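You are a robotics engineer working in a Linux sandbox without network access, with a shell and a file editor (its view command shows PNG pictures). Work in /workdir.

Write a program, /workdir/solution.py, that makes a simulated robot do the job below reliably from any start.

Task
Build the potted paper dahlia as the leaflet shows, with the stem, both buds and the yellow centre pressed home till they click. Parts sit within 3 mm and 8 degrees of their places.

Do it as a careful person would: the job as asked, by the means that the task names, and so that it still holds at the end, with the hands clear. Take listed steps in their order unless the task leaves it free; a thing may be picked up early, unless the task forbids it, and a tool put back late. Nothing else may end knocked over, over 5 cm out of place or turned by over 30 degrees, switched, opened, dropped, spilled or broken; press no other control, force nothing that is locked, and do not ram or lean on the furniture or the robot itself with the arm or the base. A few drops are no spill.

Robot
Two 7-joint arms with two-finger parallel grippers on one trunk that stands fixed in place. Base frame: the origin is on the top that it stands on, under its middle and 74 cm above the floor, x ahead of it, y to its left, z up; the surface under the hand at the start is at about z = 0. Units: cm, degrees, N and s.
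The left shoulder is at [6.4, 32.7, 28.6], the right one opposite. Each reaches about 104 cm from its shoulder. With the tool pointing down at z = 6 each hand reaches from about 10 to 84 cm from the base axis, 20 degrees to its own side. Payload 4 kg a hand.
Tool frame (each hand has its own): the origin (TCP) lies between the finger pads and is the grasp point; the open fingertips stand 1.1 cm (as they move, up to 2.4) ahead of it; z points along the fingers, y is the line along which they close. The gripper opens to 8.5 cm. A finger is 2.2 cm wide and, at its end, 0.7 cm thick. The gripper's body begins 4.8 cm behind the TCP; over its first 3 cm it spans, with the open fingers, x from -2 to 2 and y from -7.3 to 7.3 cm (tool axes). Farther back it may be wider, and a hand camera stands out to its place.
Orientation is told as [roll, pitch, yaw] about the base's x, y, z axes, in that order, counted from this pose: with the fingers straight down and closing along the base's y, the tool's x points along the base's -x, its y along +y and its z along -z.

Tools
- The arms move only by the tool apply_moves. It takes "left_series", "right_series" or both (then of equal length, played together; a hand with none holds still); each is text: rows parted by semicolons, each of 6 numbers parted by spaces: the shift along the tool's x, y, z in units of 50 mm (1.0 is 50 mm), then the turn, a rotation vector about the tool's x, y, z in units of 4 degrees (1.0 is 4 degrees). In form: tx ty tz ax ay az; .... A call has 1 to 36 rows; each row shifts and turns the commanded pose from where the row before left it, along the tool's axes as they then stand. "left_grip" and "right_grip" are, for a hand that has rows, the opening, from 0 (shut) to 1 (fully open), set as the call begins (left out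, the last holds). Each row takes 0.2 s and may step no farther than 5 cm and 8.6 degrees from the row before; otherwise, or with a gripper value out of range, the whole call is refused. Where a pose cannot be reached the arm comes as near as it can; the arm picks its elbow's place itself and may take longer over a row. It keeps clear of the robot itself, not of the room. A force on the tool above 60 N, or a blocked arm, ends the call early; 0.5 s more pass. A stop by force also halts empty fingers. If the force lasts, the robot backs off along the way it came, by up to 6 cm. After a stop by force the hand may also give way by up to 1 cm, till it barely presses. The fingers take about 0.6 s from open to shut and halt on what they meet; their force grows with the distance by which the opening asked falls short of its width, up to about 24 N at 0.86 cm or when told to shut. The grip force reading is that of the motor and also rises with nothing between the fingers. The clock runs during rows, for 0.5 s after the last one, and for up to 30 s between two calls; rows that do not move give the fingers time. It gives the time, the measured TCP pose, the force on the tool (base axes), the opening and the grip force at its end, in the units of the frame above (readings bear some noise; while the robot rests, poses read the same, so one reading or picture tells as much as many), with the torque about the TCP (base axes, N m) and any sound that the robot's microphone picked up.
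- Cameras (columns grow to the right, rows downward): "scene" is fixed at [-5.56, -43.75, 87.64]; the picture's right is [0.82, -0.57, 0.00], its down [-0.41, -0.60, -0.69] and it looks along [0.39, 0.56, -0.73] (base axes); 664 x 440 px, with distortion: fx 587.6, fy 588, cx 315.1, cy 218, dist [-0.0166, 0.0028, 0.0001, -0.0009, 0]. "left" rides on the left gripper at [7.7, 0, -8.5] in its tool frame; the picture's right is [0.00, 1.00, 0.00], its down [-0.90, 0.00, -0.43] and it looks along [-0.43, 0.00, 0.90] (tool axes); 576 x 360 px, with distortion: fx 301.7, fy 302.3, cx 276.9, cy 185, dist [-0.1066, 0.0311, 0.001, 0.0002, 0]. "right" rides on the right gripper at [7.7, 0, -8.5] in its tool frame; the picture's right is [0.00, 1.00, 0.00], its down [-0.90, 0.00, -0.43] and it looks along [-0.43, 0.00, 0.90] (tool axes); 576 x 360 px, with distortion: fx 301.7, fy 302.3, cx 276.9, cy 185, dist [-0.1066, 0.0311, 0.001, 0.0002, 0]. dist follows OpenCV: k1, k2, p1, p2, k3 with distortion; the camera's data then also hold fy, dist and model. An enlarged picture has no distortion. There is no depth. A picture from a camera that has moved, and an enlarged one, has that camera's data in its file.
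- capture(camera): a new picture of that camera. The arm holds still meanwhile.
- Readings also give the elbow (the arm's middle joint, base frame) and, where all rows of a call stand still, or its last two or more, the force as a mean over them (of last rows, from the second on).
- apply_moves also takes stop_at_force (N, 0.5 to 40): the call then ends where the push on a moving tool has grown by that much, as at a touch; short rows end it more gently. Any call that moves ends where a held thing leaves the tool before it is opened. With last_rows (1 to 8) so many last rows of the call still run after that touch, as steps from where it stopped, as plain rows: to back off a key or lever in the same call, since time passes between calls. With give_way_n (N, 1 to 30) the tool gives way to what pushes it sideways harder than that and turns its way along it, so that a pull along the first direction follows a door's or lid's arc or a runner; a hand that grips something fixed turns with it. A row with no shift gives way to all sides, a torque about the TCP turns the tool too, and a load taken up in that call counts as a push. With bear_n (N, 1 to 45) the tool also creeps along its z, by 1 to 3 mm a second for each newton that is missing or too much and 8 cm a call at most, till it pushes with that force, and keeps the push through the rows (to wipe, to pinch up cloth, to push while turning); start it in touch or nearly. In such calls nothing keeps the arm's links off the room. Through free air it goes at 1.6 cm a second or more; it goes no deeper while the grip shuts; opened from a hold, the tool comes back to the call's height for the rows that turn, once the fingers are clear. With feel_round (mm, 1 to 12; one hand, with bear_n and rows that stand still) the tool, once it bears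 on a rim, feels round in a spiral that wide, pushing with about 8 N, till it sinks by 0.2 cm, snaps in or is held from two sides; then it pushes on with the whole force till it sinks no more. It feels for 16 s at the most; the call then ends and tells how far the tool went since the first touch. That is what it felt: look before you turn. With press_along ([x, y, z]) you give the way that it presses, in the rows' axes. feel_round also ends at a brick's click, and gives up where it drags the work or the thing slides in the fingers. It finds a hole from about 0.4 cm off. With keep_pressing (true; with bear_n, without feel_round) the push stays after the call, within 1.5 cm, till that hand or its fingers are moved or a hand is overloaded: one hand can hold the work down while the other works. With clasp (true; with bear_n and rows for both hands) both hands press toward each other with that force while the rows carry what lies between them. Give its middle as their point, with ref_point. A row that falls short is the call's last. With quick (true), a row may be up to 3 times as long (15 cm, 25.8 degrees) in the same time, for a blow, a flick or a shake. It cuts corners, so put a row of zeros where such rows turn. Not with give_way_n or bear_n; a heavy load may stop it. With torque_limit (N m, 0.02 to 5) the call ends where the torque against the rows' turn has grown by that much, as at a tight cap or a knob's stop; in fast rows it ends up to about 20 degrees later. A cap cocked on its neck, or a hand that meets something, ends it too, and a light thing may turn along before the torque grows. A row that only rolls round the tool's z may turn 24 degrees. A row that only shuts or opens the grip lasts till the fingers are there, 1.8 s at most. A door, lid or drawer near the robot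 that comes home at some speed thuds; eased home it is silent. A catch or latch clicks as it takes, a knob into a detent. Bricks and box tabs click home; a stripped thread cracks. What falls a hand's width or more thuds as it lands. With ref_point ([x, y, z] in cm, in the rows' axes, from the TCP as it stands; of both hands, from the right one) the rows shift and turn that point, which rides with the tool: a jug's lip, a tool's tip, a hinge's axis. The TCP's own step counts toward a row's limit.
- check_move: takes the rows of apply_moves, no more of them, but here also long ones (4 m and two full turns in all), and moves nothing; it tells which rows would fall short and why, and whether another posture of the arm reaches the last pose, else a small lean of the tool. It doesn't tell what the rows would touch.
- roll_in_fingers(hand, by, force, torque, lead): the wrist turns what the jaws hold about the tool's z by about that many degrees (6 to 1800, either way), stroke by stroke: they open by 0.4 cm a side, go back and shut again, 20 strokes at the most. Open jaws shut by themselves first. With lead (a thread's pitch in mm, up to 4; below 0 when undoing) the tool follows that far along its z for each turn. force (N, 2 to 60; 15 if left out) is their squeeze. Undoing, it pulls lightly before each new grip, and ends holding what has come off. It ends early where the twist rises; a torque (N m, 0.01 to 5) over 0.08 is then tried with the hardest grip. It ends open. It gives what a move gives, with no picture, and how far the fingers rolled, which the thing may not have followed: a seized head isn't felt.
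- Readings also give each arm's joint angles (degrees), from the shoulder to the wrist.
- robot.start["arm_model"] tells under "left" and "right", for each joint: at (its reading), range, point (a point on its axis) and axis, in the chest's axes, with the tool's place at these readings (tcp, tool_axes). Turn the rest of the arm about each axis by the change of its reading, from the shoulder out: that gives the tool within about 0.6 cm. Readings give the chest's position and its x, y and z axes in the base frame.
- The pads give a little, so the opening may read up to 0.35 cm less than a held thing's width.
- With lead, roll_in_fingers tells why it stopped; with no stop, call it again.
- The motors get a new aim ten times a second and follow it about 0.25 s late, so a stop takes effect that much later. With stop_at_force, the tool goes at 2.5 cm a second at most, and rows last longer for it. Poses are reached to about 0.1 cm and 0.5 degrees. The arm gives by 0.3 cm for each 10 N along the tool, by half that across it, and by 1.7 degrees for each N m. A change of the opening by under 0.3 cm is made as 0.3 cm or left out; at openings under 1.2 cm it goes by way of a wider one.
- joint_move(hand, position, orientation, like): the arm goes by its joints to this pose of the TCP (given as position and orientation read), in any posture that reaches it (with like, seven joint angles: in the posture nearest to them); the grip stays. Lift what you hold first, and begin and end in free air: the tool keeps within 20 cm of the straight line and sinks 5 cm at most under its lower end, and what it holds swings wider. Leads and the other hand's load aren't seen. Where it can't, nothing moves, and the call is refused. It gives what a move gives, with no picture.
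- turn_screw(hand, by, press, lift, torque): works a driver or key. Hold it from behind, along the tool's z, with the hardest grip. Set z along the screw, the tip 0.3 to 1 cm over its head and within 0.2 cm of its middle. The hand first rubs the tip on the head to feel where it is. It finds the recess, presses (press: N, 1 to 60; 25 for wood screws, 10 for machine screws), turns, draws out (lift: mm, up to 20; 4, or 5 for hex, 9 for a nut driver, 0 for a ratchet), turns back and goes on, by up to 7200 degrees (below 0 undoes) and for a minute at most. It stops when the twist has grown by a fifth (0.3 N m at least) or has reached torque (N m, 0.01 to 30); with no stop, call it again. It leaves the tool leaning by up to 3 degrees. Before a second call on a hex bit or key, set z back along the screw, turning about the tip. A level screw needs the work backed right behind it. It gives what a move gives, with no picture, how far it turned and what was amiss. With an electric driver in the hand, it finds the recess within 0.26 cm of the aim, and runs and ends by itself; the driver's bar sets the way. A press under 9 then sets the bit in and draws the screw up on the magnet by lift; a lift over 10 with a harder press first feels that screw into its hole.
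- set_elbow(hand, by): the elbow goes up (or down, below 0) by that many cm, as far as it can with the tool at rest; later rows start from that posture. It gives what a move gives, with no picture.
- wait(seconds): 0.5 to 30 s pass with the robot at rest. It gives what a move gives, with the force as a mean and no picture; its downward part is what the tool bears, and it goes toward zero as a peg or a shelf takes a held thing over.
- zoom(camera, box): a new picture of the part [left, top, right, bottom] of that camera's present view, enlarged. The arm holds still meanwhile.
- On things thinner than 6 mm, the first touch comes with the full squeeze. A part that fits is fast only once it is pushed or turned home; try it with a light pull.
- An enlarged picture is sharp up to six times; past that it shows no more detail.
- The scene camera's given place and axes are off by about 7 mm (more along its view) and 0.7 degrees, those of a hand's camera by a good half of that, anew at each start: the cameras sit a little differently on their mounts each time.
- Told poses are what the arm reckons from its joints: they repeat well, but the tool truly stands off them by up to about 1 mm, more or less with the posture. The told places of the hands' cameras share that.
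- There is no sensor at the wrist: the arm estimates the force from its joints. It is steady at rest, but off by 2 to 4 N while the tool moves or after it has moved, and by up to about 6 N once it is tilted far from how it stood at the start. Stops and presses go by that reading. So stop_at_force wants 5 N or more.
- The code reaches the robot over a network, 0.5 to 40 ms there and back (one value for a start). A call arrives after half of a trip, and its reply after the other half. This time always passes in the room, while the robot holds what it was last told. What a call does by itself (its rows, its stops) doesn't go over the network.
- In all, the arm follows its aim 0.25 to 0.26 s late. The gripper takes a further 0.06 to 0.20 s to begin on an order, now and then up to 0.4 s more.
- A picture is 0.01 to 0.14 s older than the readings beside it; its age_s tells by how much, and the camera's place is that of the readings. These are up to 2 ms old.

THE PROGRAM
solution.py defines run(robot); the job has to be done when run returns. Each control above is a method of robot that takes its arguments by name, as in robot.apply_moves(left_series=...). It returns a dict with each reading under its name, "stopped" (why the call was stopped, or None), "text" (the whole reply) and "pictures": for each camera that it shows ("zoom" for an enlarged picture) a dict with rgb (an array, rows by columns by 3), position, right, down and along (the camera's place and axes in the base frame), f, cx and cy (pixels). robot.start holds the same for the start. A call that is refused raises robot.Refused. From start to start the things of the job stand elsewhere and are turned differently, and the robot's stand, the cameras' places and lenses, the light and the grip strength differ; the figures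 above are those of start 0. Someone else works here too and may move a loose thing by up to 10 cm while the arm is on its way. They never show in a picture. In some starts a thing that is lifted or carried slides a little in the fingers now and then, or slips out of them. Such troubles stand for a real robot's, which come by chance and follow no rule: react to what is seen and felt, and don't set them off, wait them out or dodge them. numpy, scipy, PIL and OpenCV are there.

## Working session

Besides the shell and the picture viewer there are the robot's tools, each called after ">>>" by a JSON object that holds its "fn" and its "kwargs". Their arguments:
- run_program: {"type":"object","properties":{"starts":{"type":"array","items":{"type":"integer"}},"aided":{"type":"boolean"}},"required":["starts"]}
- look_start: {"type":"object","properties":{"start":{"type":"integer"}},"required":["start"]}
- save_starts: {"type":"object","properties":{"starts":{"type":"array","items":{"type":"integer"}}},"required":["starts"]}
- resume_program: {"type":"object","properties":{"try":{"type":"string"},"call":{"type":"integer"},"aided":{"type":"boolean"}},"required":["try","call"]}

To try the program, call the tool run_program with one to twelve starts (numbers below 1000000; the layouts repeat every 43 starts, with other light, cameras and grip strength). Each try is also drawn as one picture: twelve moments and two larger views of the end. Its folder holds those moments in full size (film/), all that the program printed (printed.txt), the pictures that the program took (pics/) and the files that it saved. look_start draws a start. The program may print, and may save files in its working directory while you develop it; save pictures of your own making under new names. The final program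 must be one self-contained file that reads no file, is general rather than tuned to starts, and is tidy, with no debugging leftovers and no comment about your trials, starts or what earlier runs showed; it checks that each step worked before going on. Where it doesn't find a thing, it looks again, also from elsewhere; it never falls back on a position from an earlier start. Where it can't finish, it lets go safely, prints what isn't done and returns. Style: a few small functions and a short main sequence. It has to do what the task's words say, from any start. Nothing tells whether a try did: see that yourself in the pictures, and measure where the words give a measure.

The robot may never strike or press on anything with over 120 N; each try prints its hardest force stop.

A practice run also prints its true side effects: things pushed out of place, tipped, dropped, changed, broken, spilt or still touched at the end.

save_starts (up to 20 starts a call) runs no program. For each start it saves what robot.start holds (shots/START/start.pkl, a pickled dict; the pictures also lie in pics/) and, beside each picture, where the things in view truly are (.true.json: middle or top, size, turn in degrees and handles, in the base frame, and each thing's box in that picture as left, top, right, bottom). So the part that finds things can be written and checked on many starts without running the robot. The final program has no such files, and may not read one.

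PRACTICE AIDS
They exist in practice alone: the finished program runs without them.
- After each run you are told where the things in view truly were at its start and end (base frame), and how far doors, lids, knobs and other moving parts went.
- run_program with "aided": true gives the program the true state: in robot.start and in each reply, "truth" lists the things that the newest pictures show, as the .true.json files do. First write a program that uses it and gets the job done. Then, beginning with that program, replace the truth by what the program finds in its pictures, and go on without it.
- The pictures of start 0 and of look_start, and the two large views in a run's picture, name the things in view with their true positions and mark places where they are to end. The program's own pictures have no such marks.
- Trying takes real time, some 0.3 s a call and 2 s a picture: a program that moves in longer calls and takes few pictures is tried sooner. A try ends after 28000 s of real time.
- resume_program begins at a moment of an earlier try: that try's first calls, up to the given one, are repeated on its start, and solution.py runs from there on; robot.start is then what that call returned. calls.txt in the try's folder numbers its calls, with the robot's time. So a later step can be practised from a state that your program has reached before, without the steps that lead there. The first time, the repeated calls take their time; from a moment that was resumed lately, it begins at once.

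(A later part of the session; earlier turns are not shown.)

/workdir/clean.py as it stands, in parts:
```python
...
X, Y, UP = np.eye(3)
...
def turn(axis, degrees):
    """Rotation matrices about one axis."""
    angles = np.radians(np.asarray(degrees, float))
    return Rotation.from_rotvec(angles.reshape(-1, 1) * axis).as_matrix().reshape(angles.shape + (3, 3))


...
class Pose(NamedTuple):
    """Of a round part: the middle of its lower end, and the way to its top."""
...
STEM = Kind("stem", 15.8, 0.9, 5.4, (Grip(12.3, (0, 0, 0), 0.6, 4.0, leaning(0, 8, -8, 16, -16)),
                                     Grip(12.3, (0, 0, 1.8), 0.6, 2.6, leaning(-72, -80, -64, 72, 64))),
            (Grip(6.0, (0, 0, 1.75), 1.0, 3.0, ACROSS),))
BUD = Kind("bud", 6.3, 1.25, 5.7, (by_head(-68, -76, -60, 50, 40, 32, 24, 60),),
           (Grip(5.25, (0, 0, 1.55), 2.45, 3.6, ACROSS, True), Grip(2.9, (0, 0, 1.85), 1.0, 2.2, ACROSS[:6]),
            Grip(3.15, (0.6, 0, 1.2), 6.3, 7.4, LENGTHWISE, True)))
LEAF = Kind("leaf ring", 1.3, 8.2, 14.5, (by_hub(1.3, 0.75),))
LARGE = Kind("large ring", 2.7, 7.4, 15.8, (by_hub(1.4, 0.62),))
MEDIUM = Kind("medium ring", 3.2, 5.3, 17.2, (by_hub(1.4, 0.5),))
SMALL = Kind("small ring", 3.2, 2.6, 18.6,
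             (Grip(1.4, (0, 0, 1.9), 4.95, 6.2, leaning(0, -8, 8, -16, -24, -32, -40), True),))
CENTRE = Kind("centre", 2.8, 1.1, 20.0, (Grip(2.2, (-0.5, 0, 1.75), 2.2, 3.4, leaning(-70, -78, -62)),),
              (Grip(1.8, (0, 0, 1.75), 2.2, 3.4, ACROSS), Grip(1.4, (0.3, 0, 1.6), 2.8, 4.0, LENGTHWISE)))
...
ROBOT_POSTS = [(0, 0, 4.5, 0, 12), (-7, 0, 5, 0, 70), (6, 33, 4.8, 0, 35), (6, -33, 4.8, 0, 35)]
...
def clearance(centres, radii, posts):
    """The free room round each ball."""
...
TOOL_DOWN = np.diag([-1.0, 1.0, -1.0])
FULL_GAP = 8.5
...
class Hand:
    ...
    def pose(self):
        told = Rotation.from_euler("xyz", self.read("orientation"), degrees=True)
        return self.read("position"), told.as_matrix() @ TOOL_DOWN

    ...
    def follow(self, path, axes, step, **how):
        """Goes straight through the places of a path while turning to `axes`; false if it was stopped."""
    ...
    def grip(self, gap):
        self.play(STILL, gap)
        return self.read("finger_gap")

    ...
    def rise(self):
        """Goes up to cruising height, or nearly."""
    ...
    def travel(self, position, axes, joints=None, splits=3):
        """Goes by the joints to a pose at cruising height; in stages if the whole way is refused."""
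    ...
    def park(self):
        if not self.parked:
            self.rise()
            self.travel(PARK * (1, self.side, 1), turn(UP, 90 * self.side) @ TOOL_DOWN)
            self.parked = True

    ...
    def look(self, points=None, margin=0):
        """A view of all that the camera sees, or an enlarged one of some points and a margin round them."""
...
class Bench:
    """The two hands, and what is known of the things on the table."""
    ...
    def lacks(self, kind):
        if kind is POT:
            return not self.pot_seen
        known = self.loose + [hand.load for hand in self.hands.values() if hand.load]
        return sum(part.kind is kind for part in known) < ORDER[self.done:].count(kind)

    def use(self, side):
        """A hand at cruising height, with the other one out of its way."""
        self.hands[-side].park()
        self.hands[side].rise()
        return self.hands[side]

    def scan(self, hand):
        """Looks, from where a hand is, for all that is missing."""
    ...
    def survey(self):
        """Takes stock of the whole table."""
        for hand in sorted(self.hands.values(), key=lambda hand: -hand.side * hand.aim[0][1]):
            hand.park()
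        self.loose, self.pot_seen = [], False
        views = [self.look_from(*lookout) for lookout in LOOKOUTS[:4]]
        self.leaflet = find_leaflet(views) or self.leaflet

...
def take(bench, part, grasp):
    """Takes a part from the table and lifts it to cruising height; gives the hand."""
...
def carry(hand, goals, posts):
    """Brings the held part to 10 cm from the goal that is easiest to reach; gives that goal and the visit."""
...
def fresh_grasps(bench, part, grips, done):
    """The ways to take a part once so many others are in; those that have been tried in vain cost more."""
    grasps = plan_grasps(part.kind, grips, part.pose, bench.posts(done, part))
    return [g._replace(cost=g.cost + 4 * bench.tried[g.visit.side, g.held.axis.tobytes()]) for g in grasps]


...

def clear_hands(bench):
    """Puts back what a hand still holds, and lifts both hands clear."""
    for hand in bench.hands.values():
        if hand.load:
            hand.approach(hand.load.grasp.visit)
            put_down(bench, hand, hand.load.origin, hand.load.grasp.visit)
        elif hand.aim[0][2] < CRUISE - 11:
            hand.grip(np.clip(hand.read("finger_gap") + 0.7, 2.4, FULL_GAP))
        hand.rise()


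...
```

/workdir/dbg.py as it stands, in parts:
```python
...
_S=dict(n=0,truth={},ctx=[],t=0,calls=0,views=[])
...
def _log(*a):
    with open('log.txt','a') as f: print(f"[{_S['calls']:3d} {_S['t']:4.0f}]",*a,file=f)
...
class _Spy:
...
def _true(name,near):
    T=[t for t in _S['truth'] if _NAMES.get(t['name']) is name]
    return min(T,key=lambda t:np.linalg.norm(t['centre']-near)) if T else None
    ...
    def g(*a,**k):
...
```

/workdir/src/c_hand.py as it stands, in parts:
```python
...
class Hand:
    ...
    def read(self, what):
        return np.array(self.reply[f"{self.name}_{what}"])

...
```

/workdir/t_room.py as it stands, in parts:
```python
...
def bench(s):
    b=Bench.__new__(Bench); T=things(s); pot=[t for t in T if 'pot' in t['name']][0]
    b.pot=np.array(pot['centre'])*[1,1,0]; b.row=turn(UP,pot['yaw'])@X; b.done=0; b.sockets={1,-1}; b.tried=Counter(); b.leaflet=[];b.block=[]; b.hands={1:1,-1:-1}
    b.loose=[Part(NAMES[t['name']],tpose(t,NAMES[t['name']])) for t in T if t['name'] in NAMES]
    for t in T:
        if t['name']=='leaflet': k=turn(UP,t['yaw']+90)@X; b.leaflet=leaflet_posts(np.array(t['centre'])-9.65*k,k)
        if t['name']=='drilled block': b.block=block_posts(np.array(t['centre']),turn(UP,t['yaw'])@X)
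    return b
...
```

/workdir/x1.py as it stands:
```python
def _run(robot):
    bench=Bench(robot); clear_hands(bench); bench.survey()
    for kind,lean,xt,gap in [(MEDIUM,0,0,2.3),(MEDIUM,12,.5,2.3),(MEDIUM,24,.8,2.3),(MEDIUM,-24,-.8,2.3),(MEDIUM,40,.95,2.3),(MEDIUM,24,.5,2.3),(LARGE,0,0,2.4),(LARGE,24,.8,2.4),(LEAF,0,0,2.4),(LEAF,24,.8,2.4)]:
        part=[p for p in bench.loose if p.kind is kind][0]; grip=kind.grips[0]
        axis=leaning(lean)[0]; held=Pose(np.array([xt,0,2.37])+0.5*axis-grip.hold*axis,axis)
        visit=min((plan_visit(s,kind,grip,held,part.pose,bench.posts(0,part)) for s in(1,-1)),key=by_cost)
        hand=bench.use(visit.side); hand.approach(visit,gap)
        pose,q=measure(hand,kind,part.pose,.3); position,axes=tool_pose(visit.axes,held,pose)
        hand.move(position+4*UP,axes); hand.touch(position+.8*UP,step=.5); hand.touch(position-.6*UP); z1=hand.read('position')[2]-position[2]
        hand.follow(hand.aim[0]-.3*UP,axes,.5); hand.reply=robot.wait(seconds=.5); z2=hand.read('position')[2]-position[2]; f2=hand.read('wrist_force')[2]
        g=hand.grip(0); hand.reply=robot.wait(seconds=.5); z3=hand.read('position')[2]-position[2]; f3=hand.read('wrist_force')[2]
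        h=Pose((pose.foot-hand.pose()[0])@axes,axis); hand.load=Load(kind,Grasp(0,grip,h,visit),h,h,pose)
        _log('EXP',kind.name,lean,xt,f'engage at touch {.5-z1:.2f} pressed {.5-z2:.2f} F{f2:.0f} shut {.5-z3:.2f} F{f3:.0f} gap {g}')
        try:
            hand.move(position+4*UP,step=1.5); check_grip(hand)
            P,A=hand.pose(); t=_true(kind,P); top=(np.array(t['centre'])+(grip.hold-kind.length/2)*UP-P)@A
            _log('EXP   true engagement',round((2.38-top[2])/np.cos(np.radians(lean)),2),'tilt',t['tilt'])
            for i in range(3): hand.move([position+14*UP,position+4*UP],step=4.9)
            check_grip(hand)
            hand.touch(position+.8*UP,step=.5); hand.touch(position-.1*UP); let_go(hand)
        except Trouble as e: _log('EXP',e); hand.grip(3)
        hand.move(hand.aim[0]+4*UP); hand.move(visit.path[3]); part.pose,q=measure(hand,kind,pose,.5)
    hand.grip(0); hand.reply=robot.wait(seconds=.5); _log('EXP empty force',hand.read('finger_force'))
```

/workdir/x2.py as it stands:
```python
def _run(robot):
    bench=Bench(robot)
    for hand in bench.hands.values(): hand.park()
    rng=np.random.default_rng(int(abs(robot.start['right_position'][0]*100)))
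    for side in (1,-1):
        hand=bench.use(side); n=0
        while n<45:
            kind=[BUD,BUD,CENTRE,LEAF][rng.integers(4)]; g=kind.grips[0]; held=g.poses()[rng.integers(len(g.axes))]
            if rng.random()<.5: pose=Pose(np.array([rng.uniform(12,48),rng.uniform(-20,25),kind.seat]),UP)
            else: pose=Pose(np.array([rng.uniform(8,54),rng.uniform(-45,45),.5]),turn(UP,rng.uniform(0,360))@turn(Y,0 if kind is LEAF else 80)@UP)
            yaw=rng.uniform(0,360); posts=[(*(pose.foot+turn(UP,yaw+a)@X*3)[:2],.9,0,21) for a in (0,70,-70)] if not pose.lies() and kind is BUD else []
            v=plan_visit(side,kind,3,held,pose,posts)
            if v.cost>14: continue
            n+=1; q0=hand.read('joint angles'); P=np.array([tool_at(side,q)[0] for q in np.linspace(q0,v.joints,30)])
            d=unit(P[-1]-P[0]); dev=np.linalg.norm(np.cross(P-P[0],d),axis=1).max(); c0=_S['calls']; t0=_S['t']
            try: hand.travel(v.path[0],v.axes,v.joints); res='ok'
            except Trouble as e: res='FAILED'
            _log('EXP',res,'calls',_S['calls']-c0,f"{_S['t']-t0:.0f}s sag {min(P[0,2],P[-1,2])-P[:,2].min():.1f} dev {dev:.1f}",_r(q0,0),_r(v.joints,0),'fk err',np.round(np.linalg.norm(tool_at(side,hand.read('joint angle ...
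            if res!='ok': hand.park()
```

```bash
cd /workdir && python3 - <<'EOF'
import glob
for f in sorted(glob.glob('runs/03[01]*/log.txt')):
    L=open(f).read().splitlines()
    for i,l in enumerate(L):
        if 'REFUSED' in l and 'REFUSED' not in L[i-1]:
            j=i
            while j>0 and 'TAKE' not in L[j]: j-=1
            k=i
            while 'REFUSED' in L[k]: k+=1
            print(f.split('/')[1][4:],l[:10],k-i,'|',L[j][11:70],'|',L[i-1][:28],'|',L[k][11:60])
EOF
```

```text
start0 [134  213] 1 | TAKE bud 1 cost 7.5 width 2.45 lean -76 (19.1 9.7 2.7) | [133  213] grip v49 bud q 0. | carried cost 1.0 (41.0 19.8 11.3)
start10 [216  347] 2 | TAKE bud -1 cost 11.7 width 2.45 lean 60 (35.9 19.0 2.7) | [215  347] grip v75 bud q 0. | TROUBLE carry the right arm found no way: it foun
start10 [266  423] 2 | TAKE bud -1 cost 15.7 width 2.45 lean 60 (35.8 18.6 2.7) | [265  423] grip v91 bud q 0. | TROUBLE carry the right arm found no way: it foun
start10 [312  496] 2 | TAKE bud -1 cost 19.7 width 2.45 lean 60 (34.2 12.7 2.7) | [311  496] grip v105 bud q 0 | TROUBLE carry the right arm found no way: it foun
start57 [302  524] 1 | TAKE bud -1 cost 18.9 width 2.45 lean 60 (49.4 -12.8 2.7) | [299  520] TROUBLE build_in  | pot v104 (17.54 10.72 0.00) (0.97 0.23 0.00) q 0.
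start59 [ 95  146] 1 | TAKE bud 1 cost 0.9 width 2.45 lean -68 (50.9 -18.0 2.7) | [ 94  146] grip v47 bud q 0. | carried cost 1.0 (34.3 2.7 11.5)
start60 [ 91  123] 1 | TAKE bud -1 cost 1.0 width 2.45 lean -68 (48.9 -22.2 2.7) | [ 90  123] grip v46 bud q 0. | carried cost 0.1 (39.9 1.5 11.5)
start61 [292  520] 1 | TAKE centre -1 cost 12.6 width 2.2 lean -78 (31.4 26.5 2.8) | [291  520] grip v85 centre q | carried cost 0.0 (33.6 6.8 23.1)
start62 [175  294] 1 | TAKE large ring 1 cost 0.2 width 1.8 lean -0 (26.7 -18.4 3. | [174  294] TAKE large ring 1 | measure v58 left large ring 0.3 q 0.42 mid (26.57
start100 [118  163] 1 | TAKE bud 1 cost 1.7 width 2.45 lean -68 (48.4 -19.4 2.7) | [117  163] grip v53 bud q 0. | carried cost 2.2 (20.9 12.0 11.5)
start103 [ 93  144] 1 | TAKE bud -1 cost 1.0 width 2.45 lean -68 (49.0 -22.4 2.7) | [ 92  144] grip v46 bud q 0. | carried cost 0.1 (39.9 1.5 11.4)
start103 [188  331] 1 | TAKE leaf ring -1 cost 1.2 width 1.8 lean 16 (26.9 38.3 3.1 | [187  331] grip v60 leaf rin | carried cost 0.0 (43.2 -1.7 17.5)
start134 [169  306] 1 | TAKE bud 1 cost 11.6 width 2.45 lean 50 (40.9 -15.8 2.7) | [168  306] grip v38 bud q 0. | carried cost 5.5 (21.2 -15.6 11.8)
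start134 [297  576] 1 | TAKE small ring 1 cost 10.5 width 4.95 lean 16 (17.4 -37.3  | [296  576] grip v60 small ri | carried cost 0.0 (24.5 -17.2 21.9)
start67 [ 95  155] 1 | TAKE bud -1 cost 0.6 width 2.45 lean -68 (50.2 1.8 2.7) | [ 94  155] grip v49 bud q 0. | carried cost 1.0 (27.3 3.8 11.5)
start73 [133  219] 2 | TAKE bud -1 cost 23.1 width 2.45 lean 60 (53.3 9.9 2.7) | [132  219] grip v56 bud q 0. | TROUBLE carry the right arm found no way: it foun
start75 [172  278] 2 | TAKE bud -1 cost 17.6 width 2.45 lean 32 (29.0 5.1 2.6) | [171  278] grip v58 bud q 0. | TROUBLE carry the right arm found no way: it foun
start75 [226  393] 2 | TAKE bud -1 cost 20.7 width 2.45 lean 32 (29.1 4.6 2.6) | [225  393] grip v74 bud q 0. | TROUBLE carry the right arm found no way: it foun
start75 [412  771] 1 | TAKE small ring -1 cost 1.5 width 4.95 lean 8 (19.0 29.9 3. | [411  771] grip v113 small r | carried cost 0.0 (45.7 8.7 22.0)
start83 [ 73  132] 1 | TAKE bud -1 cost 2.0 width 2.45 lean -68 (41.9 -17.8 2.7) | [ 72  132] grip v26 bud q 0. | carried cost 1.0 (29.8 18.1 11.4)
start83 [290  533] 1 | TAKE centre -1 cost 1.8 width 2.2 lean -70 (21.5 3.3 2.7) | [289  533] grip v69 centre q | carried cost 0.0 (26.1 17.3 23.4)
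start96 [190  322] 1 | TAKE leaf ring -1 cost 2.8 width 1.8 lean 16 (23.4 41.5 3.1 | [189  322] grip v65 leaf rin | carried cost 0.0 (13.9 18.7 17.5)
```

```bash
cd /workdir && python3 - <<'EOF'
s=open('x2.py').read()
s=s.replace("    for hand in bench.hands.values(): hand.park()\n","    clear_hands(bench); bench.survey()\n")
s=s.replace("hand=bench.use(side); n=0","""part,grasp=min(((p,g) for p in bench.loose if p.kind is (BUD if side>0 else LEAF) for g in fresh_grasps(bench,p,p.kind.grips,0) if g.visit.side==side),key=lambda x:x[1].cost)
        hand=take(bench,part,grasp); n=0""")
s=s.replace("kind=[BUD,BUD,CENTRE,LEAF][rng.integers(4)]","kind=part.kind").replace("n<45","n<30")
s+="        clear_hands(bench)\n"
open('x2.py','w').write(s)
EOF
cat clean.py dbg.py x2.py > solution.py
```

```text
(no output)
```

>>> {"fn": "run_program", "kwargs": {"starts": [1,3], "aided": true}}

```text
start 1: the program ran to its end; ended at 526 s after 155 calls; force stops 0; side effects: dahlia leaves is still touched; picture: runs/033_start1/film.png
truly, at the start (base frame, cm): plaster-filled pot middle [28.8, -5.4, 3.8], turned 57.0 degrees; leaf ring middle [47.4, 39.8, 0.7], turned 97.0 degrees; large petal ring middle [22.1, -36.5, 1.3], turned -95.0 degrees; medium petal ring middle [39.2, 18.2, 1.6], turned -6.0 degrees; small petal ring middle [15.4, 6.8, 1.6], turned 116.0 degrees; dahlia stem middle [42.5, -25.0, 8.6], turned -90.0 degrees; dahlia bud middle [53.7, -1.4, 0.8], turned 102.0 degrees; dahlia bud middle [50.9, -19.2, 0.8], turned 9.0 degrees; dahlia centre middle [46.8, -2.3, 1.0], turned 64.0 degrees; leaflet middle [67.4, 4.4, 13.3], turned -92.0 degrees; dye tub middle [72.0, -41.5, 2.7], turned -115.0 degrees; plaster tub middle [73.0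, -53.0, 4.0], turned -90.0 degrees; drilled block middle [42.5, -25.0, 1.4], turned -90.0 degrees; dye tub middle [74.0, -36.0, 2.7], turned -80.0 degrees; dye tub middle [67.0, -63.0, 2.7], turned -70.0 degrees; dye tub middle [75.0, -61.5, 2.7], turned -85.0 degrees
truly, at the end (base frame, cm): plaster-filled pot middle [28.8, -5.4, 3.8], turned 57.0 degrees; leaf ring middle [11.0, 0.9, 2.7], turned 68.0 degrees; large petal ring middle [22.1, -36.5, 1.3], turned -95.0 degrees; medium petal ring middle [39.2, 18.2, 1.6], turned -6.0 degrees; small petal ring middle [15.5, 6.9, 1.6], turned 128.0 degrees; dahlia stem middle [42.5, -25.0, 8.6], turned -90.0 degrees; dahlia bud middle [53.7, -1.4, 0.8], turned 102.0 degrees; dahlia bud middle [49.4, -19.7, 0.8], turned -47.0 degrees; dahlia centre middle [46.8, -2.3, 1.0], turned 64.0 degrees

start 3: the program ran to its end; ended at 564 s after 157 calls; force stops 0; side effects: none; picture: runs/033_start3/film.png
truly, at the start (base frame, cm): plaster-filled pot middle [28.8, -17.3, 3.8], turned -98.0 degrees; leaf ring middle [22.0, 4.9, 0.7], turned 149.0 degrees; large petal ring middle [23.6, -53.9, 1.3], turned 159.0 degrees; medium petal ring middle [46.3, -4.4, 1.6], turned 87.0 degrees; small petal ring middle [16.8, -25.9, 1.6], turned 1.0 degrees; dahlia stem middle [42.6, -44.6, 8.6], turned -84.0 degrees; dahlia bud middle [14.2, -14.7, 0.8], turned 153.0 degrees; dahlia bud middle [17.8, -38.8, 0.8], turned -131.0 degrees; dahlia centre middle [40.9, -29.6, 1.0], turned 110.0 degrees; drilled block middle [42.6, -44.6, 1.4], turned -84.0 degrees; leaflet middle [66.7, -21.6, 13.3], turned -95.0 degrees; dye tub middle [72.0, -56.5, 2.7], turned -115.0 degrees; ribbon reel middle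 [63.5, 31.5, 1.1], turned -90.0 degrees
truly, at the end (base frame, cm): plaster-filled pot middle [28.8, -17.3, 3.8], turned -98.0 degrees; leaf ring middle [21.9, 4.8, 0.7], turned 157.0 degrees; large petal ring middle [23.6, -53.9, 1.3], turned 159.0 degrees; medium petal ring middle [46.3, -4.4, 1.6], turned 87.0 degrees; small petal ring middle [16.8, -25.9, 1.6], turned 1.0 degrees; dahlia stem middle [42.6, -44.6, 8.6], turned -84.0 degrees; dahlia bud middle [14.2, -14.7, 0.8], turned 153.0 degrees; dahlia bud middle [17.9, -39.1, 0.8], turned -76.0 degrees; dahlia centre middle [40.9, -29.6, 1.0], turned 110.0 degrees
```

```bash
cd /workdir && cat runs/033_*/log.txt | grep -c "EXP ok calls 1 "; cat runs/033_*/log.txt | grep -v "EXP ok calls 1 " | grep "EXP\|REFU\|TAKE\|TROU" | cut -c1-150; cat runs/033_*/log.txt | grep "EXP ok calls 1 " | sed 's/.*sag \([0-9.]*\) dev \([0-9.]*\).*fk err/\1 \2/' | sort -n | tail -5
```

```text
115
[ 47   70] TAKE bud 1 cost 11.0 width 2.45 lean -76 (48.7 -19.0 2.7)
[ 95  287] REFUSED joint_move it found no way there; nothing moved left (44 -11 39) (48 31 0 50 -3 89 121)
[106  311] TAKE leaf ring -1 cost 3.6 width 1.8 lean -24 (47.3 39.0 3.1)
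[122  349] REFUSED joint_move it found no way there; nothing moved right (21 -10 39) (18 7 -15 93 -22 102 131)
[124  364] EXP ok calls 3 14s sag 1.7 dev 2.4 (50 1 -12 93 14 95 -123) (18 7 -15 93 -22 102 131) fk err 0.26
[131  406] REFUSED joint_move it found no way there; nothing moved right (24 2 39) (63 11 -0 79 -0 90 27)
[133  415] EXP ok calls 3 9s sag 0.6 dev 0.8 (74 5 -2 91 21 96 -120) (63 11 -0 79 -0 90 27) fk err 0.18
[144  473] EXP FAILED calls 1 6s sag 3.7 dev 5.6 (80 -4 6 104 10 111 -163) (57 20 -0 75 -20 59 39) fk err 0.25
[ 46   68] TAKE bud 1 cost 0.0 width 2.45 lean -68 (19.4 -36.7 2.7)
[ 74  193] REFUSED joint_move it found no way there; nothing moved left (31 -8 39) (54 11 -15 82 17 72 -46)
[ 76  203] EXP ok calls 3 9s sag 5.1 dev 5.2 (-12 7 -14 103 -41 94 109) (54 11 -15 82 17 72 -46) fk err 0.45
[ 80  222] REFUSED joint_move it found no way there; nothing moved left (34 -26 39) (81 39 45 46 -33 84 -162)
[ 82  238] EXP ok calls 3 16s sag 8.3 dev 9.4 (40 55 -46 40 -19 113 112) (81 39 45 46 -33 84 -162) fk err 0.94
[104  333] TAKE leaf ring -1 cost 0.0 width 1.8 lean -0 (22.3 4.3 2.9)
4.1 5.7 0.68
4.5 7.6 0.19
4.6 5.1 0.18
4.9 5.3 0.16
5.1 14.2 0.96
```

```bash
cd /workdir && cat > x3.py <<'EOF'
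def _run(robot):
    bench=Bench(robot); clear_hands(bench); bench.survey()
    rng=np.random.default_rng(int(abs(robot.start['right_position'][0]*100)))
    for rep in range(3):
      for kind in (MEDIUM,LARGE,LEAF,SMALL)+((CENTRE,STEM) if rep else ()):
        parts=[p for p in bench.loose if p.kind is kind]
        if not parts: continue
        part=parts[0]; gs=fresh_grasps(bench,part,kind.grips,0)
        if not gs: _log('EXP no grasp',kind.name); continue
        try:
            hand=take(bench,part,min(gs,key=by_cost))
            posts=[(x,y,r,0,30) for x,y,r,_,_ in bench.posts(0)]+ROBOT_POSTS
            places=np.c_[rng.uniform(25,48,300),rng.uniform(-35,35,300),np.zeros(300)]
            spot=places[clearance(places+UP,0,posts).argmax()]; h=rng.choice([18,28,39])
            goal=Pose(spot+h*UP-3*UP-(12*UP if kind is STEM and h>20 else 0),UP) if kind not in (CENTRE,) or rng.random()<.5 else Pose(spot+h*UP,part.pose.axis)
            _,v=carry(hand,[Pose(goal.foot-12*UP*(h>20),goal.axis)],[])
            d=turn(UP,rng.uniform(0,360))@X*rng.choice([0,3,6]); hand.follow(v.path[3]+(2 if h>20 else -8)*UP-d,v.axes,3.5)
            z=hand.read('position')[2]; hand.load=None; hand.follow(hand.aim[0]+2*d+.01,v.axes,np.linalg.norm(d)/2+.1,gap=hand.read('finger_gap')+.5)
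            hand.aim=hand.pose(); robot.wait(seconds=2); hand.rise(); hand.grip(FULL_GAP); hand.travel(np.r_[spot[:2],42],turn(UP,90*hand.side)@TOOL_DOWN)
            bench.scan(hand); hand.look(); t=_true(kind,spot)
            _log('EXP',kind.name,f'from {z:.0f} speed {np.linalg.norm(d):.0f}',*([f"tilt {t['tilt']} z {t['centre'][2]} off {np.linalg.norm((t['centre']-spot)[:2]):.0f}"] if t else ['unseen']),'found',not bench.lacks(kind),f"v{_S['n']}")
        except Trouble as e: _log('EXP',e); clear_hands(bench); bench.survey()
    bench.survey()
EOF
cat clean.py dbg.py x3.py > solution.py
```

```text
(no output)
```

>>> {"fn": "run_program", "kwargs": {"starts": [1,3,7,8,13,16], "aided": true}}

```text
start 1: the program ran to its end; ended at 1148 s after 730 calls; force stops 0; side effects: none; picture: runs/034_start1/film.png
truly, at the start (base frame, cm): plaster-filled pot middle [28.8, -5.4, 3.8], turned 57.0 degrees; leaf ring middle [47.4, 39.8, 0.7], turned 97.0 degrees; large petal ring middle [22.1, -36.5, 1.3], turned -95.0 degrees; medium petal ring middle [39.2, 18.2, 1.6], turned -6.0 degrees; small petal ring middle [15.4, 6.8, 1.6], turned 116.0 degrees; dahlia stem middle [42.5, -25.0, 8.6], turned -90.0 degrees; dahlia bud middle [53.7, -1.4, 0.8], turned 102.0 degrees; dahlia bud middle [50.9, -19.2, 0.8], turned 9.0 degrees; dahlia centre middle [46.8, -2.3, 1.0], turned 64.0 degrees; leaflet middle [67.4, 4.4, 13.3], turned -92.0 degrees; dye tub middle [72.0, -41.5, 2.7], turned -115.0 degrees; plaster tub middle [73.0, -53.0, 4.0], turned -90.0 degrees; drilled block middle [42.5, -25.0, 1.4], turned -90.0 degrees; dye tub middle [74.0, -36.0, 2.7], turned -80.0 degrees; dye tub middle [67.0, -63.0, 2.7], turned -70.0 degrees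; dye tub middle [75.0, -61.5, 2.7], turned -85.0 degrees
truly, at the end (base frame, cm): plaster-filled pot middle [28.8, -5.4, 3.8], turned 57.0 degrees; leaf ring middle [44.8, 17.1, 0.7], turned 101.0 degrees; large petal ring middle [26.9, -27.9, 1.3], turned -111.0 degrees; medium petal ring middle [46.5, -37.2, 1.8], turned 44.0 degrees; dahlia stem middle [26.8, 28.3, 7.9], turned -99.0 degrees; dahlia bud middle [53.7, -1.4, 0.8], turned 102.0 degrees; dahlia bud middle [50.9, -19.4, 0.8], turned -48.0 degrees; dahlia centre middle [48.1, -38.1, 1.6], turned -4.0 degrees; drilled block middle [42.5, -25.0, 1.4], turned -90.0 degrees

start 3: the program ran to its end; ended at 868 s after 541 calls; force stops 0; side effects: none; picture: runs/034_start3/film.png
truly, at the start (base frame, cm): plaster-filled pot middle [28.8, -17.3, 3.8], turned -98.0 degrees; leaf ring middle [22.0, 4.9, 0.7], turned 149.0 degrees; large petal ring middle [23.6, -53.9, 1.3], turned 159.0 degrees; medium petal ring middle [46.3, -4.4, 1.6], turned 87.0 degrees; small petal ring middle [16.8, -25.9, 1.6], turned 1.0 degrees; dahlia stem middle [42.6, -44.6, 8.6], turned -84.0 degrees; dahlia bud middle [14.2, -14.7, 0.8], turned 153.0 degrees; dahlia bud middle [17.8, -38.8, 0.8], turned -131.0 degrees; dahlia centre middle [40.9, -29.6, 1.0], turned 110.0 degrees; drilled block middle [42.6, -44.6, 1.4], turned -84.0 degrees; leaflet middle [66.7, -21.6, 13.3], turned -95.0 degrees; dye tub middle [72.0, -56.5, 2.7], turned -115.0 degrees; ribbon reel middle [63.5, 31.5, 1.1], turned -90.0 degrees
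truly, at the end (base frame, cm): medium petal ring middle [27.0, 3.3, 1.6], turned 178.0 degrees; dahlia stem middle [24.0, 34.5, 0.9], turned -93.0 degrees; dahlia bud middle [14.2, -14.7, 0.8], turned 153.0 degrees; dahlia bud middle [17.8, -38.8, 0.8], turned -131.0 degrees; dahlia centre middle [21.8, 18.1, 1.0], turned 124.0 degrees; drilled block middle [42.6, -44.6, 1.4], turned -84.0 degrees

start 7: the program ran to its end; ended at 938 s after 604 calls; force stops 0; side effects: none; picture: runs/034_start7/film.png
truly, at the start (base frame, cm): plaster-filled pot middle [35.0, -1.4, 3.8], turned -63.0 degrees; leaf ring middle [24.6, 44.9, 0.7], turned -5.0 degrees; large petal ring middle [13.7, -15.1, 1.3], turned -2.0 degrees; medium petal ring middle [15.4, 16.4, 1.6], turned -166.0 degrees; small petal ring middle [37.2, 19.5, 1.6], turned 65.0 degrees; dahlia stem middle [38.8, -22.3, 8.6], turned -84.0 degrees; dahlia bud middle [48.2, -30.1, 0.8], turned 30.0 degrees; dahlia bud middle [45.6, -7.3, 0.8], turned -95.0 degrees; dahlia centre middle [21.7, 5.6, 1.0], turned 53.0 degrees; leaflet middle [66.3, 1.9, 13.3], turned -89.0 degrees; drilled block middle [38.8, -22.3, 1.4], turned -84.0 degrees
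truly, at the end (base frame, cm): plaster-filled pot middle [35.0, -1.4, 3.8], turned -63.0 degrees; leaf ring middle [25.5, 20.2, 0.7], turned -136.0 degrees; large petal ring middle [48.6, 30.6, 1.3], turned 111.0 degrees; medium petal ring middle [24.3, -28.4, 1.6], turned 129.0 degrees; small petal ring middle [43.6, 18.5, 1.7], turned 73.0 degrees; dahlia stem middle [25.8, -12.4, 7.9], turned 12.0 degrees; dahlia bud middle [48.2, -30.1, 0.8], turned 30.0 degrees; dahlia bud middle [45.6, -7.3, 0.8], turned -95.0 degrees; dahlia centre middle [44.1, 13.9, 1.0], turned 19.0 degrees; drilled block middle [38.7, -22.3, 1.4], turned -84.0 degrees

start 8: the program ran to its end; ended at 1020 s after 653 calls; force stops 0; side effects: none; picture: runs/034_start8/film.png
truly, at the start (base frame, cm): plaster-filled pot middle [38.3, 8.5, 3.8], turned 149.0 degrees; leaf ring middle [43.6, 31.1, 0.7], turned -123.0 degrees; large petal ring middle [21.8, -12.7, 1.3], turned 20.0 degrees; medium petal ring middle [23.9, 28.7, 1.6], turned 89.0 degrees; small petal ring middle [22.8, 11.2, 1.6], turned -47.0 degrees; dahlia stem middle [52.4, -1.2, 8.6], turned -84.0 degrees; dahlia bud middle [52.3, 13.1, 0.8], turned -61.0 degrees; dahlia bud middle [46.8, -11.3, 0.8], turned 135.0 degrees; dahlia centre middle [15.5, 2.6, 1.0], turned -56.0 degrees; drilled block middle [52.4, -1.2, 1.4], turned -84.0 degrees; leaflet middle [68.5, 5.6, 13.3], turned -88.0 degrees; dye tub middle [72.0, -26.5, 2.7], turned -115.0 degrees; dye tub middle [74.0, -21.0, 2.7], turned -80.0 degrees
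truly, at the end (base frame, cm): plaster-filled pot middle [38.3, 8.5, 3.8], turned 149.0 degrees; leaf ring middle [44.0, 33.6, 0.7], turned -79.0 degrees; large petal ring middle [26.6, -20.8, 1.3], turned 150.0 degrees; medium petal ring middle [44.1, -34.5, 1.6], turned -82.0 degrees; small petal ring middle [23.1, 11.0, 1.6], turned -10.0 degrees; dahlia stem middle [32.0, 3.2, 5.5], turned 156.0 degrees; dahlia bud middle [52.3, 13.1, 0.8], turned -61.0 degrees; dahlia bud middle [46.8, -11.3, 0.8], turned 135.0 degrees; dahlia centre middle [28.1, 34.4, 1.4], turned -149.0 degrees

start 13: the program ran to its end; ended at 1005 s after 685 calls; force stops 0; side effects: none; picture: runs/034_start13/film.png
truly, at the start (base frame, cm): plaster-filled pot middle [33.9, 5.0, 3.8], turned -84.0 degrees; leaf ring middle [37.4, 32.9, 0.7], turned 68.0 degrees; large petal ring middle [22.9, -14.2, 1.3], turned -82.0 degrees; medium petal ring middle [49.6, 3.2, 1.6], turned 87.0 degrees; small petal ring middle [11.8, 13.3, 1.6], turned 41.0 degrees; dahlia stem middle [44.9, -21.1, 8.6], turned -65.0 degrees; dahlia bud middle [48.3, 16.8, 0.8], turned 51.0 degrees; dahlia bud middle [36.6, -34.2, 0.8], turned 169.0 degrees; dahlia centre middle [23.3, 12.7, 1.0], turned 53.0 degrees; drilled block middle [44.9, -21.1, 1.4], turned -65.0 degrees; leaflet middle [66.6, 5.1, 13.3], turned -89.0 degrees
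truly, at the end (base frame, cm): plaster-filled pot middle [33.9, 5.0, 3.8], turned -84.0 degrees; leaf ring middle [38.7, 35.1, 0.7], turned 54.0 degrees; large petal ring middle [26.9, -15.0, 1.3], turned 132.0 degrees; medium petal ring middle [43.5, -1.5, 1.6], turned -36.0 degrees; small petal ring middle [33.3, 26.4, 1.7], turned -57.0 degrees; dahlia stem middle [25.8, -32.0, 7.9], turned -92.0 degrees; dahlia bud middle [48.3, 16.8, 0.8], turned 51.0 degrees; dahlia bud middle [36.6, -34.2, 0.8], turned 169.0 degrees; dahlia centre middle [25.3, 16.2, 1.0], turned 113.0 degrees

start 16: the program ran to its end; ended at 866 s after 556 calls; force stops 0; side effects: none; picture: runs/034_start16/film.png
truly, at the start (base frame, cm): plaster-filled pot middle [34.3, -1.4, 3.8], turned 100.0 degrees; leaf ring middle [26.5, 34.8, 0.7], turned -99.0 degrees; large petal ring middle [14.6, -15.9, 1.3], turned 2.0 degrees; medium petal ring middle [42.1, 16.2, 1.6], turned 174.0 degrees; small petal ring middle [49.5, -9.4, 1.6], turned -172.0 degrees; dahlia stem middle [35.1, -24.3, 8.6], turned -92.0 degrees; dahlia bud middle [30.6, 12.1, 0.8], turned -119.0 degrees; dahlia bud middle [50.5, -20.6, 0.8], turned -45.0 degrees; dahlia centre middle [22.3, 6.1, 1.0], turned 21.0 degrees; drilled block middle [35.1, -24.3, 1.4], turned -92.0 degrees; dye tub middle [72.0, -36.5, 2.7], turned -115.0 degrees; dye tub middle [74.0, -31.0, 2.7], turned -80.0 degrees; leaflet middle [65.8, 7.6, 13.3], turned -92.0 degrees; plaster tub middle [73.0, -48.0, 4.0], turned -90.0 degrees; dye tub middle [67.0, -58.0, 2.7], turned -70.0 degrees
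truly, at the end (base frame, cm): plaster-filled pot middle [34.3, -1.4, 3.8], turned 100.0 degrees; leaf ring middle [27.7, 32.0, 0.7], turned -123.0 degrees; large petal ring middle [46.9, 32.7, 1.3], turned -113.0 degrees; medium petal ring middle [43.9, 14.4, 1.6], turned 162.0 degrees; small petal ring middle [41.4, 1.1, 1.7], turned -145.0 degrees; dahlia stem middle [40.8, -7.4, 0.9], turned -89.0 degrees; dahlia bud middle [30.6, 12.1, 0.8], turned -119.0 degrees; dahlia bud middle [50.5, -20.6, 0.8], turned -45.0 degrees; dahlia centre middle [47.9, -34.0, 1.0], turned -137.0 degrees; drilled block middle [35.1, -24.3, 1.4], turned -92.0 degrees
```

```bash
cd /workdir && grep "EXP" runs/034_*/log.txt | sed 's/runs.034_start\([0-9]*\).log.txt:\[[^]]*\] EXP\(.*\)/\2 s\1/' | sort | sed 's/ ring//; s/found //; s/speed/v/' 
```

```text
 centre from 22 v 0 tilt 84 z 1.0 off 6 True v252 s1
 centre from 22 v 3 tilt 85 z 1.0 off 6 True v140 s7
 centre from 30 v 0 tilt 83 z 1.0 off 5 True v267 s13
 centre from 30 v 0 tilt 84 z 1.0 off 2 True v173 s16
 centre from 30 v 6 tilt 0 z 1.4 off 5 True v245 s8
 centre from 39 v 0 tilt 83 z 1.0 off 2 True v236 s16
 centre from 39 v 6 tilt 87 z 1.6 off 3 False v317 s1
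 centre from 41 v 0 tilt 83 z 1.0 off 4 True v214 s3
 centre from 41 v 3 tilt 85 z 1.0 off 6 True v178 s13
 large from 20 v 0 tilt 0 z 1.3 off 0 True v28 s8
 large from 28 v 0 tilt 0 z 1.3 off 0 True v126 s7
 large from 28 v 0 tilt 0 z 1.3 off 0 True v156 s8
 large from 28 v 0 tilt 0 z 1.3 off 0 True v45 s13
 large from 28 v 0 tilt 0 z 1.3 off 0 True v96 s13
 large from 28 v 3 tilt 0 z 1.3 off 3 True v201 s3
 large from 39 v 0 tilt 0 z 1.3 off 0 True v130 s3
 large from 39 v 0 tilt 0 z 1.3 off 0 True v193 s16
 large from 39 v 0 tilt 0 z 1.3 off 0 True v48 s7
 large from 39 v 0 tilt 0 z 1.3 off 0 True v51 s16
 large from 39 v 3 tilt 0 z 1.3 off 1 True v228 s13
 large from 39 v 6 tilt 0 z 1.3 off 2 True v58 s8
 leaf from 20 v 0 tilt 0 z 0.7 off 0 True v220 s7
 leaf from 20 v 3 tilt 0 z 0.7 off 2 True v108 s1
 leaf from 28 v 0 tilt 0 z 0.7 off 0 True v135 s3
 leaf from 28 v 3 tilt 0 z 0.7 off 2 True v113 s3
 leaf from 39 v 0 tilt 0 z 0.7 off 1 True v33 s8
 leaf from 39 v 3 tilt 0 z 0.7 off 1 True v208 s3
 leaf from 39 v 6 tilt 0 z 0.7 off 0 True v133 s7
 medium from 20 v 0 tilt 0 z 1.6 off 0 True v187 s16
 medium from 20 v 3 tilt 0 z 1.6 off 1 True v194 s3
 medium from 20 v 3 tilt 0 z 1.6 off 1 True v43 s7
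 medium from 28 v 0 tilt 0 z 1.6 off 0 True v97 s16
 medium from 28 v 0 tilt 20 z 1.7 off 1 True v124 s3
 medium from 28 v 6 tilt 0 z 1.6 off 4 True v222 s13
 medium from 39 v 3 tilt 0 z 1.6 off 1 True v23 s8
 medium from 39 v 3 tilt 0 z 1.6 off 3 True v40 s13
 medium from 39 v 3 tilt 0 z 1.6 off 3 True v46 s16
 medium from 39 v 6 tilt 2 z 1.6 off 3 True v91 s13
 no grasp stem s16
 small from 28 v 6 tilt 0 z 1.6 off 5 True v86 s13
 small from 28 v 6 tilt 47 z 1.7 off 5 False v86 s7
 small from 28 v 6 tilt 48 z 1.7 off 7 False v118 s3
 small from 39 v 3 tilt 180 z 1.6 off 6 True v38 s8
 small from 39 v 6 tilt 47 z 1.7 off 2 False v246 s1
 small from 39 v 6 tilt 47 z 1.7 off 7 False v90 s16
 stem from 29 v 3 tilt 0 z 7.9 off 2 True v259 s1
 stem from 29 v 3 tilt 88 z 0.9 off 6 True v180 s16
 stem from 29 v 6 tilt 88 z 0.9 off 4 True v147 s7
 stem from 30 v 3 tilt 88 z 0.9 off 8 True v219 s3
 stem from 36 v 3 tilt 79 z 1.8 off 6 True v107 s8
 stem from 37 v 0 tilt 0 z 7.9 off 1 True v259 s7
 stem from 37 v 3 tilt 48 z 5.5 off 9 True v252 s8
 the large can't be brought to its place as it is held s1
 the large can't be brought to its place as it is held s16
 the large can't be brought to its place as it is held s3
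 the leaf can't be brought to its place as it is held s13
 the leaf can't be brought to its place as it is held s16
 the leaf slipped out of the fingers s7
 the left arm is stuck: it no way there; nothing moved s1
 the left arm is stuck: it no way there; nothing moved s1
 the left arm is stuck: it no way there; nothing moved s1
 the left arm is stuck: it no way there; nothing moved s13
 the left arm is stuck: it no way there; nothing moved s7
 the left arm is stuck: it no way there; nothing moved s8
 the medium can't be brought to its place as it is held s3
 the medium is no longer where it was s1
 the medium slipped out of the fingers s1
 the medium slipped out of the fingers s7
 the medium slipped out of the fingers s8
 the right arm is stuck: it no way there; nothing moved s1
 the right arm is stuck: it no way there; nothing moved s1
 the right arm is stuck: it no way there; nothing moved s1
 the right arm is stuck: it no way there; nothing moved s13
 the right arm is stuck: it no way there; nothing moved s13
 the right arm is stuck: it no way there; nothing moved s13
 the right arm is stuck: it no way there; nothing moved s16
 the right arm is stuck: it no way there; nothing moved s16
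 the right arm is stuck: it no way there; nothing moved s3
 the right arm is stuck: it no way there; nothing moved s3
 the right arm is stuck: it no way there; nothing moved s7
 the right arm is stuck: it no way there; nothing moved s7
 the right arm is stuck: it no way there; nothing moved s8
 the right arm is stuck: it no way there; nothing moved s8
 the right arm is stuck: it no way there; nothing moved s8
 the small can't be brought to its place as it is held s1
 the small is no longer where it was s8
 the small is no longer where it was s8
 the stem can't be brought to its place as it is held s13
```

```bash
cd /workdir && grep -B9 -m3 "EXP the .* stuck" runs/034_start13/log.txt | grep -v "measure" | cut -c1-150; grep -B4 "slipped" runs/034_start[178]/log.txt | grep -v "measure\|EXP" | cut -c16-170
```

```text
[239  376]     right {'stop_at_force': 6} (37.19 32.49 3.12) F (-1 -0 2) gap 2.37 heard None | stopped in row 9 (right hand): FORCE
[245  384] carried cost 0.0 (35.9 34.9 18.0)
[247  387]     right {} (39.51 30.14 20.00) F (-2 1 -1) gap 2.21 heard thud | None
[251  393] REFUSED joint_move it found no way there; nothing moved right (36 35 42) (66 59 -0 0 -0 121 24)
[253  395] REFUSED joint_move it found no way there; nothing moved right (36 35 42) (66 59 -0 0 -0 121 24)
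[255  396] REFUSED joint_move it found no way there; nothing moved right (36 35 42) (66 59 -0 0 -0 121 24)
[257  397] REFUSED joint_move it found no way there; nothing moved right (36 35 42) (66 59 -0 0 -0 121 24)
[257  397] EXP the right arm is stuck: it found no way there; nothing moved
--
[317  466]    squeezed gap 4.83 force 12.3
[321  472] carried cost 0.0 (34.4 20.3 27.3)
[323  480]     right {} (35.17 14.26 39.31) F (-1 -2 0) gap 5.38 heard thud | None
[326  484] REFUSED joint_move it found no way there; nothing moved right (34 21 42) (62 54 -0 0 -0 126 28)
[328  486] REFUSED joint_move it found no way there; nothing moved right (34 21 42) (62 54 -0 0 -0 126 28)
[330  488] REFUSED joint_move it found no way there; nothing moved right (34 21 42) (62 54 -0 0 -0 126 28)
[331  488] REFUSED joint_move it found no way there; nothing moved right (33 19 42) (64 49 3 10 -0 122 31)
[331  488] EXP the right arm is stuck: it found no way there; nothing moved
--
[512  753]     right {'stop_at_force': 6} (33.50 37.72 3.15) F (-3 -0 1) gap 2.4 heard None | stopped in row 9 (right hand): FORCE
[518  762] carried cost 0.0 (38.6 34.4 27.0)
[520  764]     right {} (38.58 34.41 39.02) F (-2 2 -0) gap 2.27 heard thud | None
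[523  768] REFUSED joint_move it found no way there; nothing moved right (39 35 42) (64 59 -0 0 -0 121 26)
[525  769] REFUSED joint_move it found no way there; nothing moved right (39 35 42) (64 59 -0 0 -0 121 26)
[527  771] REFUSED joint_move it found no way there; nothing moved right (39 35 42) (64 59 -0 0 -0 121 26)
[529  772] REFUSED joint_move it found no way there; nothing moved right (39 35 42) (64 59 -0 0 -0 121 26)
[529  772] EXP the right arm is stuck: it found no way there; nothing moved
/log.txt-[ 53   85]     right {'stop_at_force': 6} (39.16 18.15 3.43) F (1 1 2) gap 2.36 heard None | stopped in row 9 (right hand): FORCE
/log.txt-[ 57   89]     right {} (39.17 17.92 16.10) F (-0 -1 4) gap 0.0 heard None | stopped in row 4 (right hand): the held thing left the tool
/log.txt:[ 57   89] TROUBLE take the medium ring slipped out of the fingers

/log.txt-[102  177]     right {'stop_at_force': 6} (24.24 45.15 3.20) F (-1 -1 2) gap 2.41 heard None | stopped in row 9 (right hand): FORCE
/log.txt-[106  183]     right {} (22.77 29.24 36.36) F (-0 -1 -0) gap 0.0 heard thud | stopped in row 11 (right hand): the held thing left the tool
/log.txt:[106  183] TROUBLE take the leaf ring slipped out of the fingers

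/log.txt-[179  291] TAKE medium ring 1 cost 1.2 width 1.8 lean -16 (24.3 -34.3 3.4)
/log.txt-[190  308]     left {} (22.17 -28.72 32.03) F (1 0 -1) gap 0.0 heard thud | stopped in row 9 (left hand): the held thing left the tool
/log.txt:[190  308] TROUBLE take the medium ring slipped out of the fingers

/log.txt-[133  231]     right {'stop_at_force': 6} (40.50 -33.64 3.44) F (0 1 1) gap 2.29 heard None | stopped in row 9 (right hand): FORCE
/log.txt-[136  234]     right {} (40.42 -33.71 7.43) F (2 -2 0) gap 0.0 heard None | stopped in row 3 (right hand): the held thing left the tool
/log.txt:[136  234] TROUBLE take the medium ring slipped out of the fingers
```

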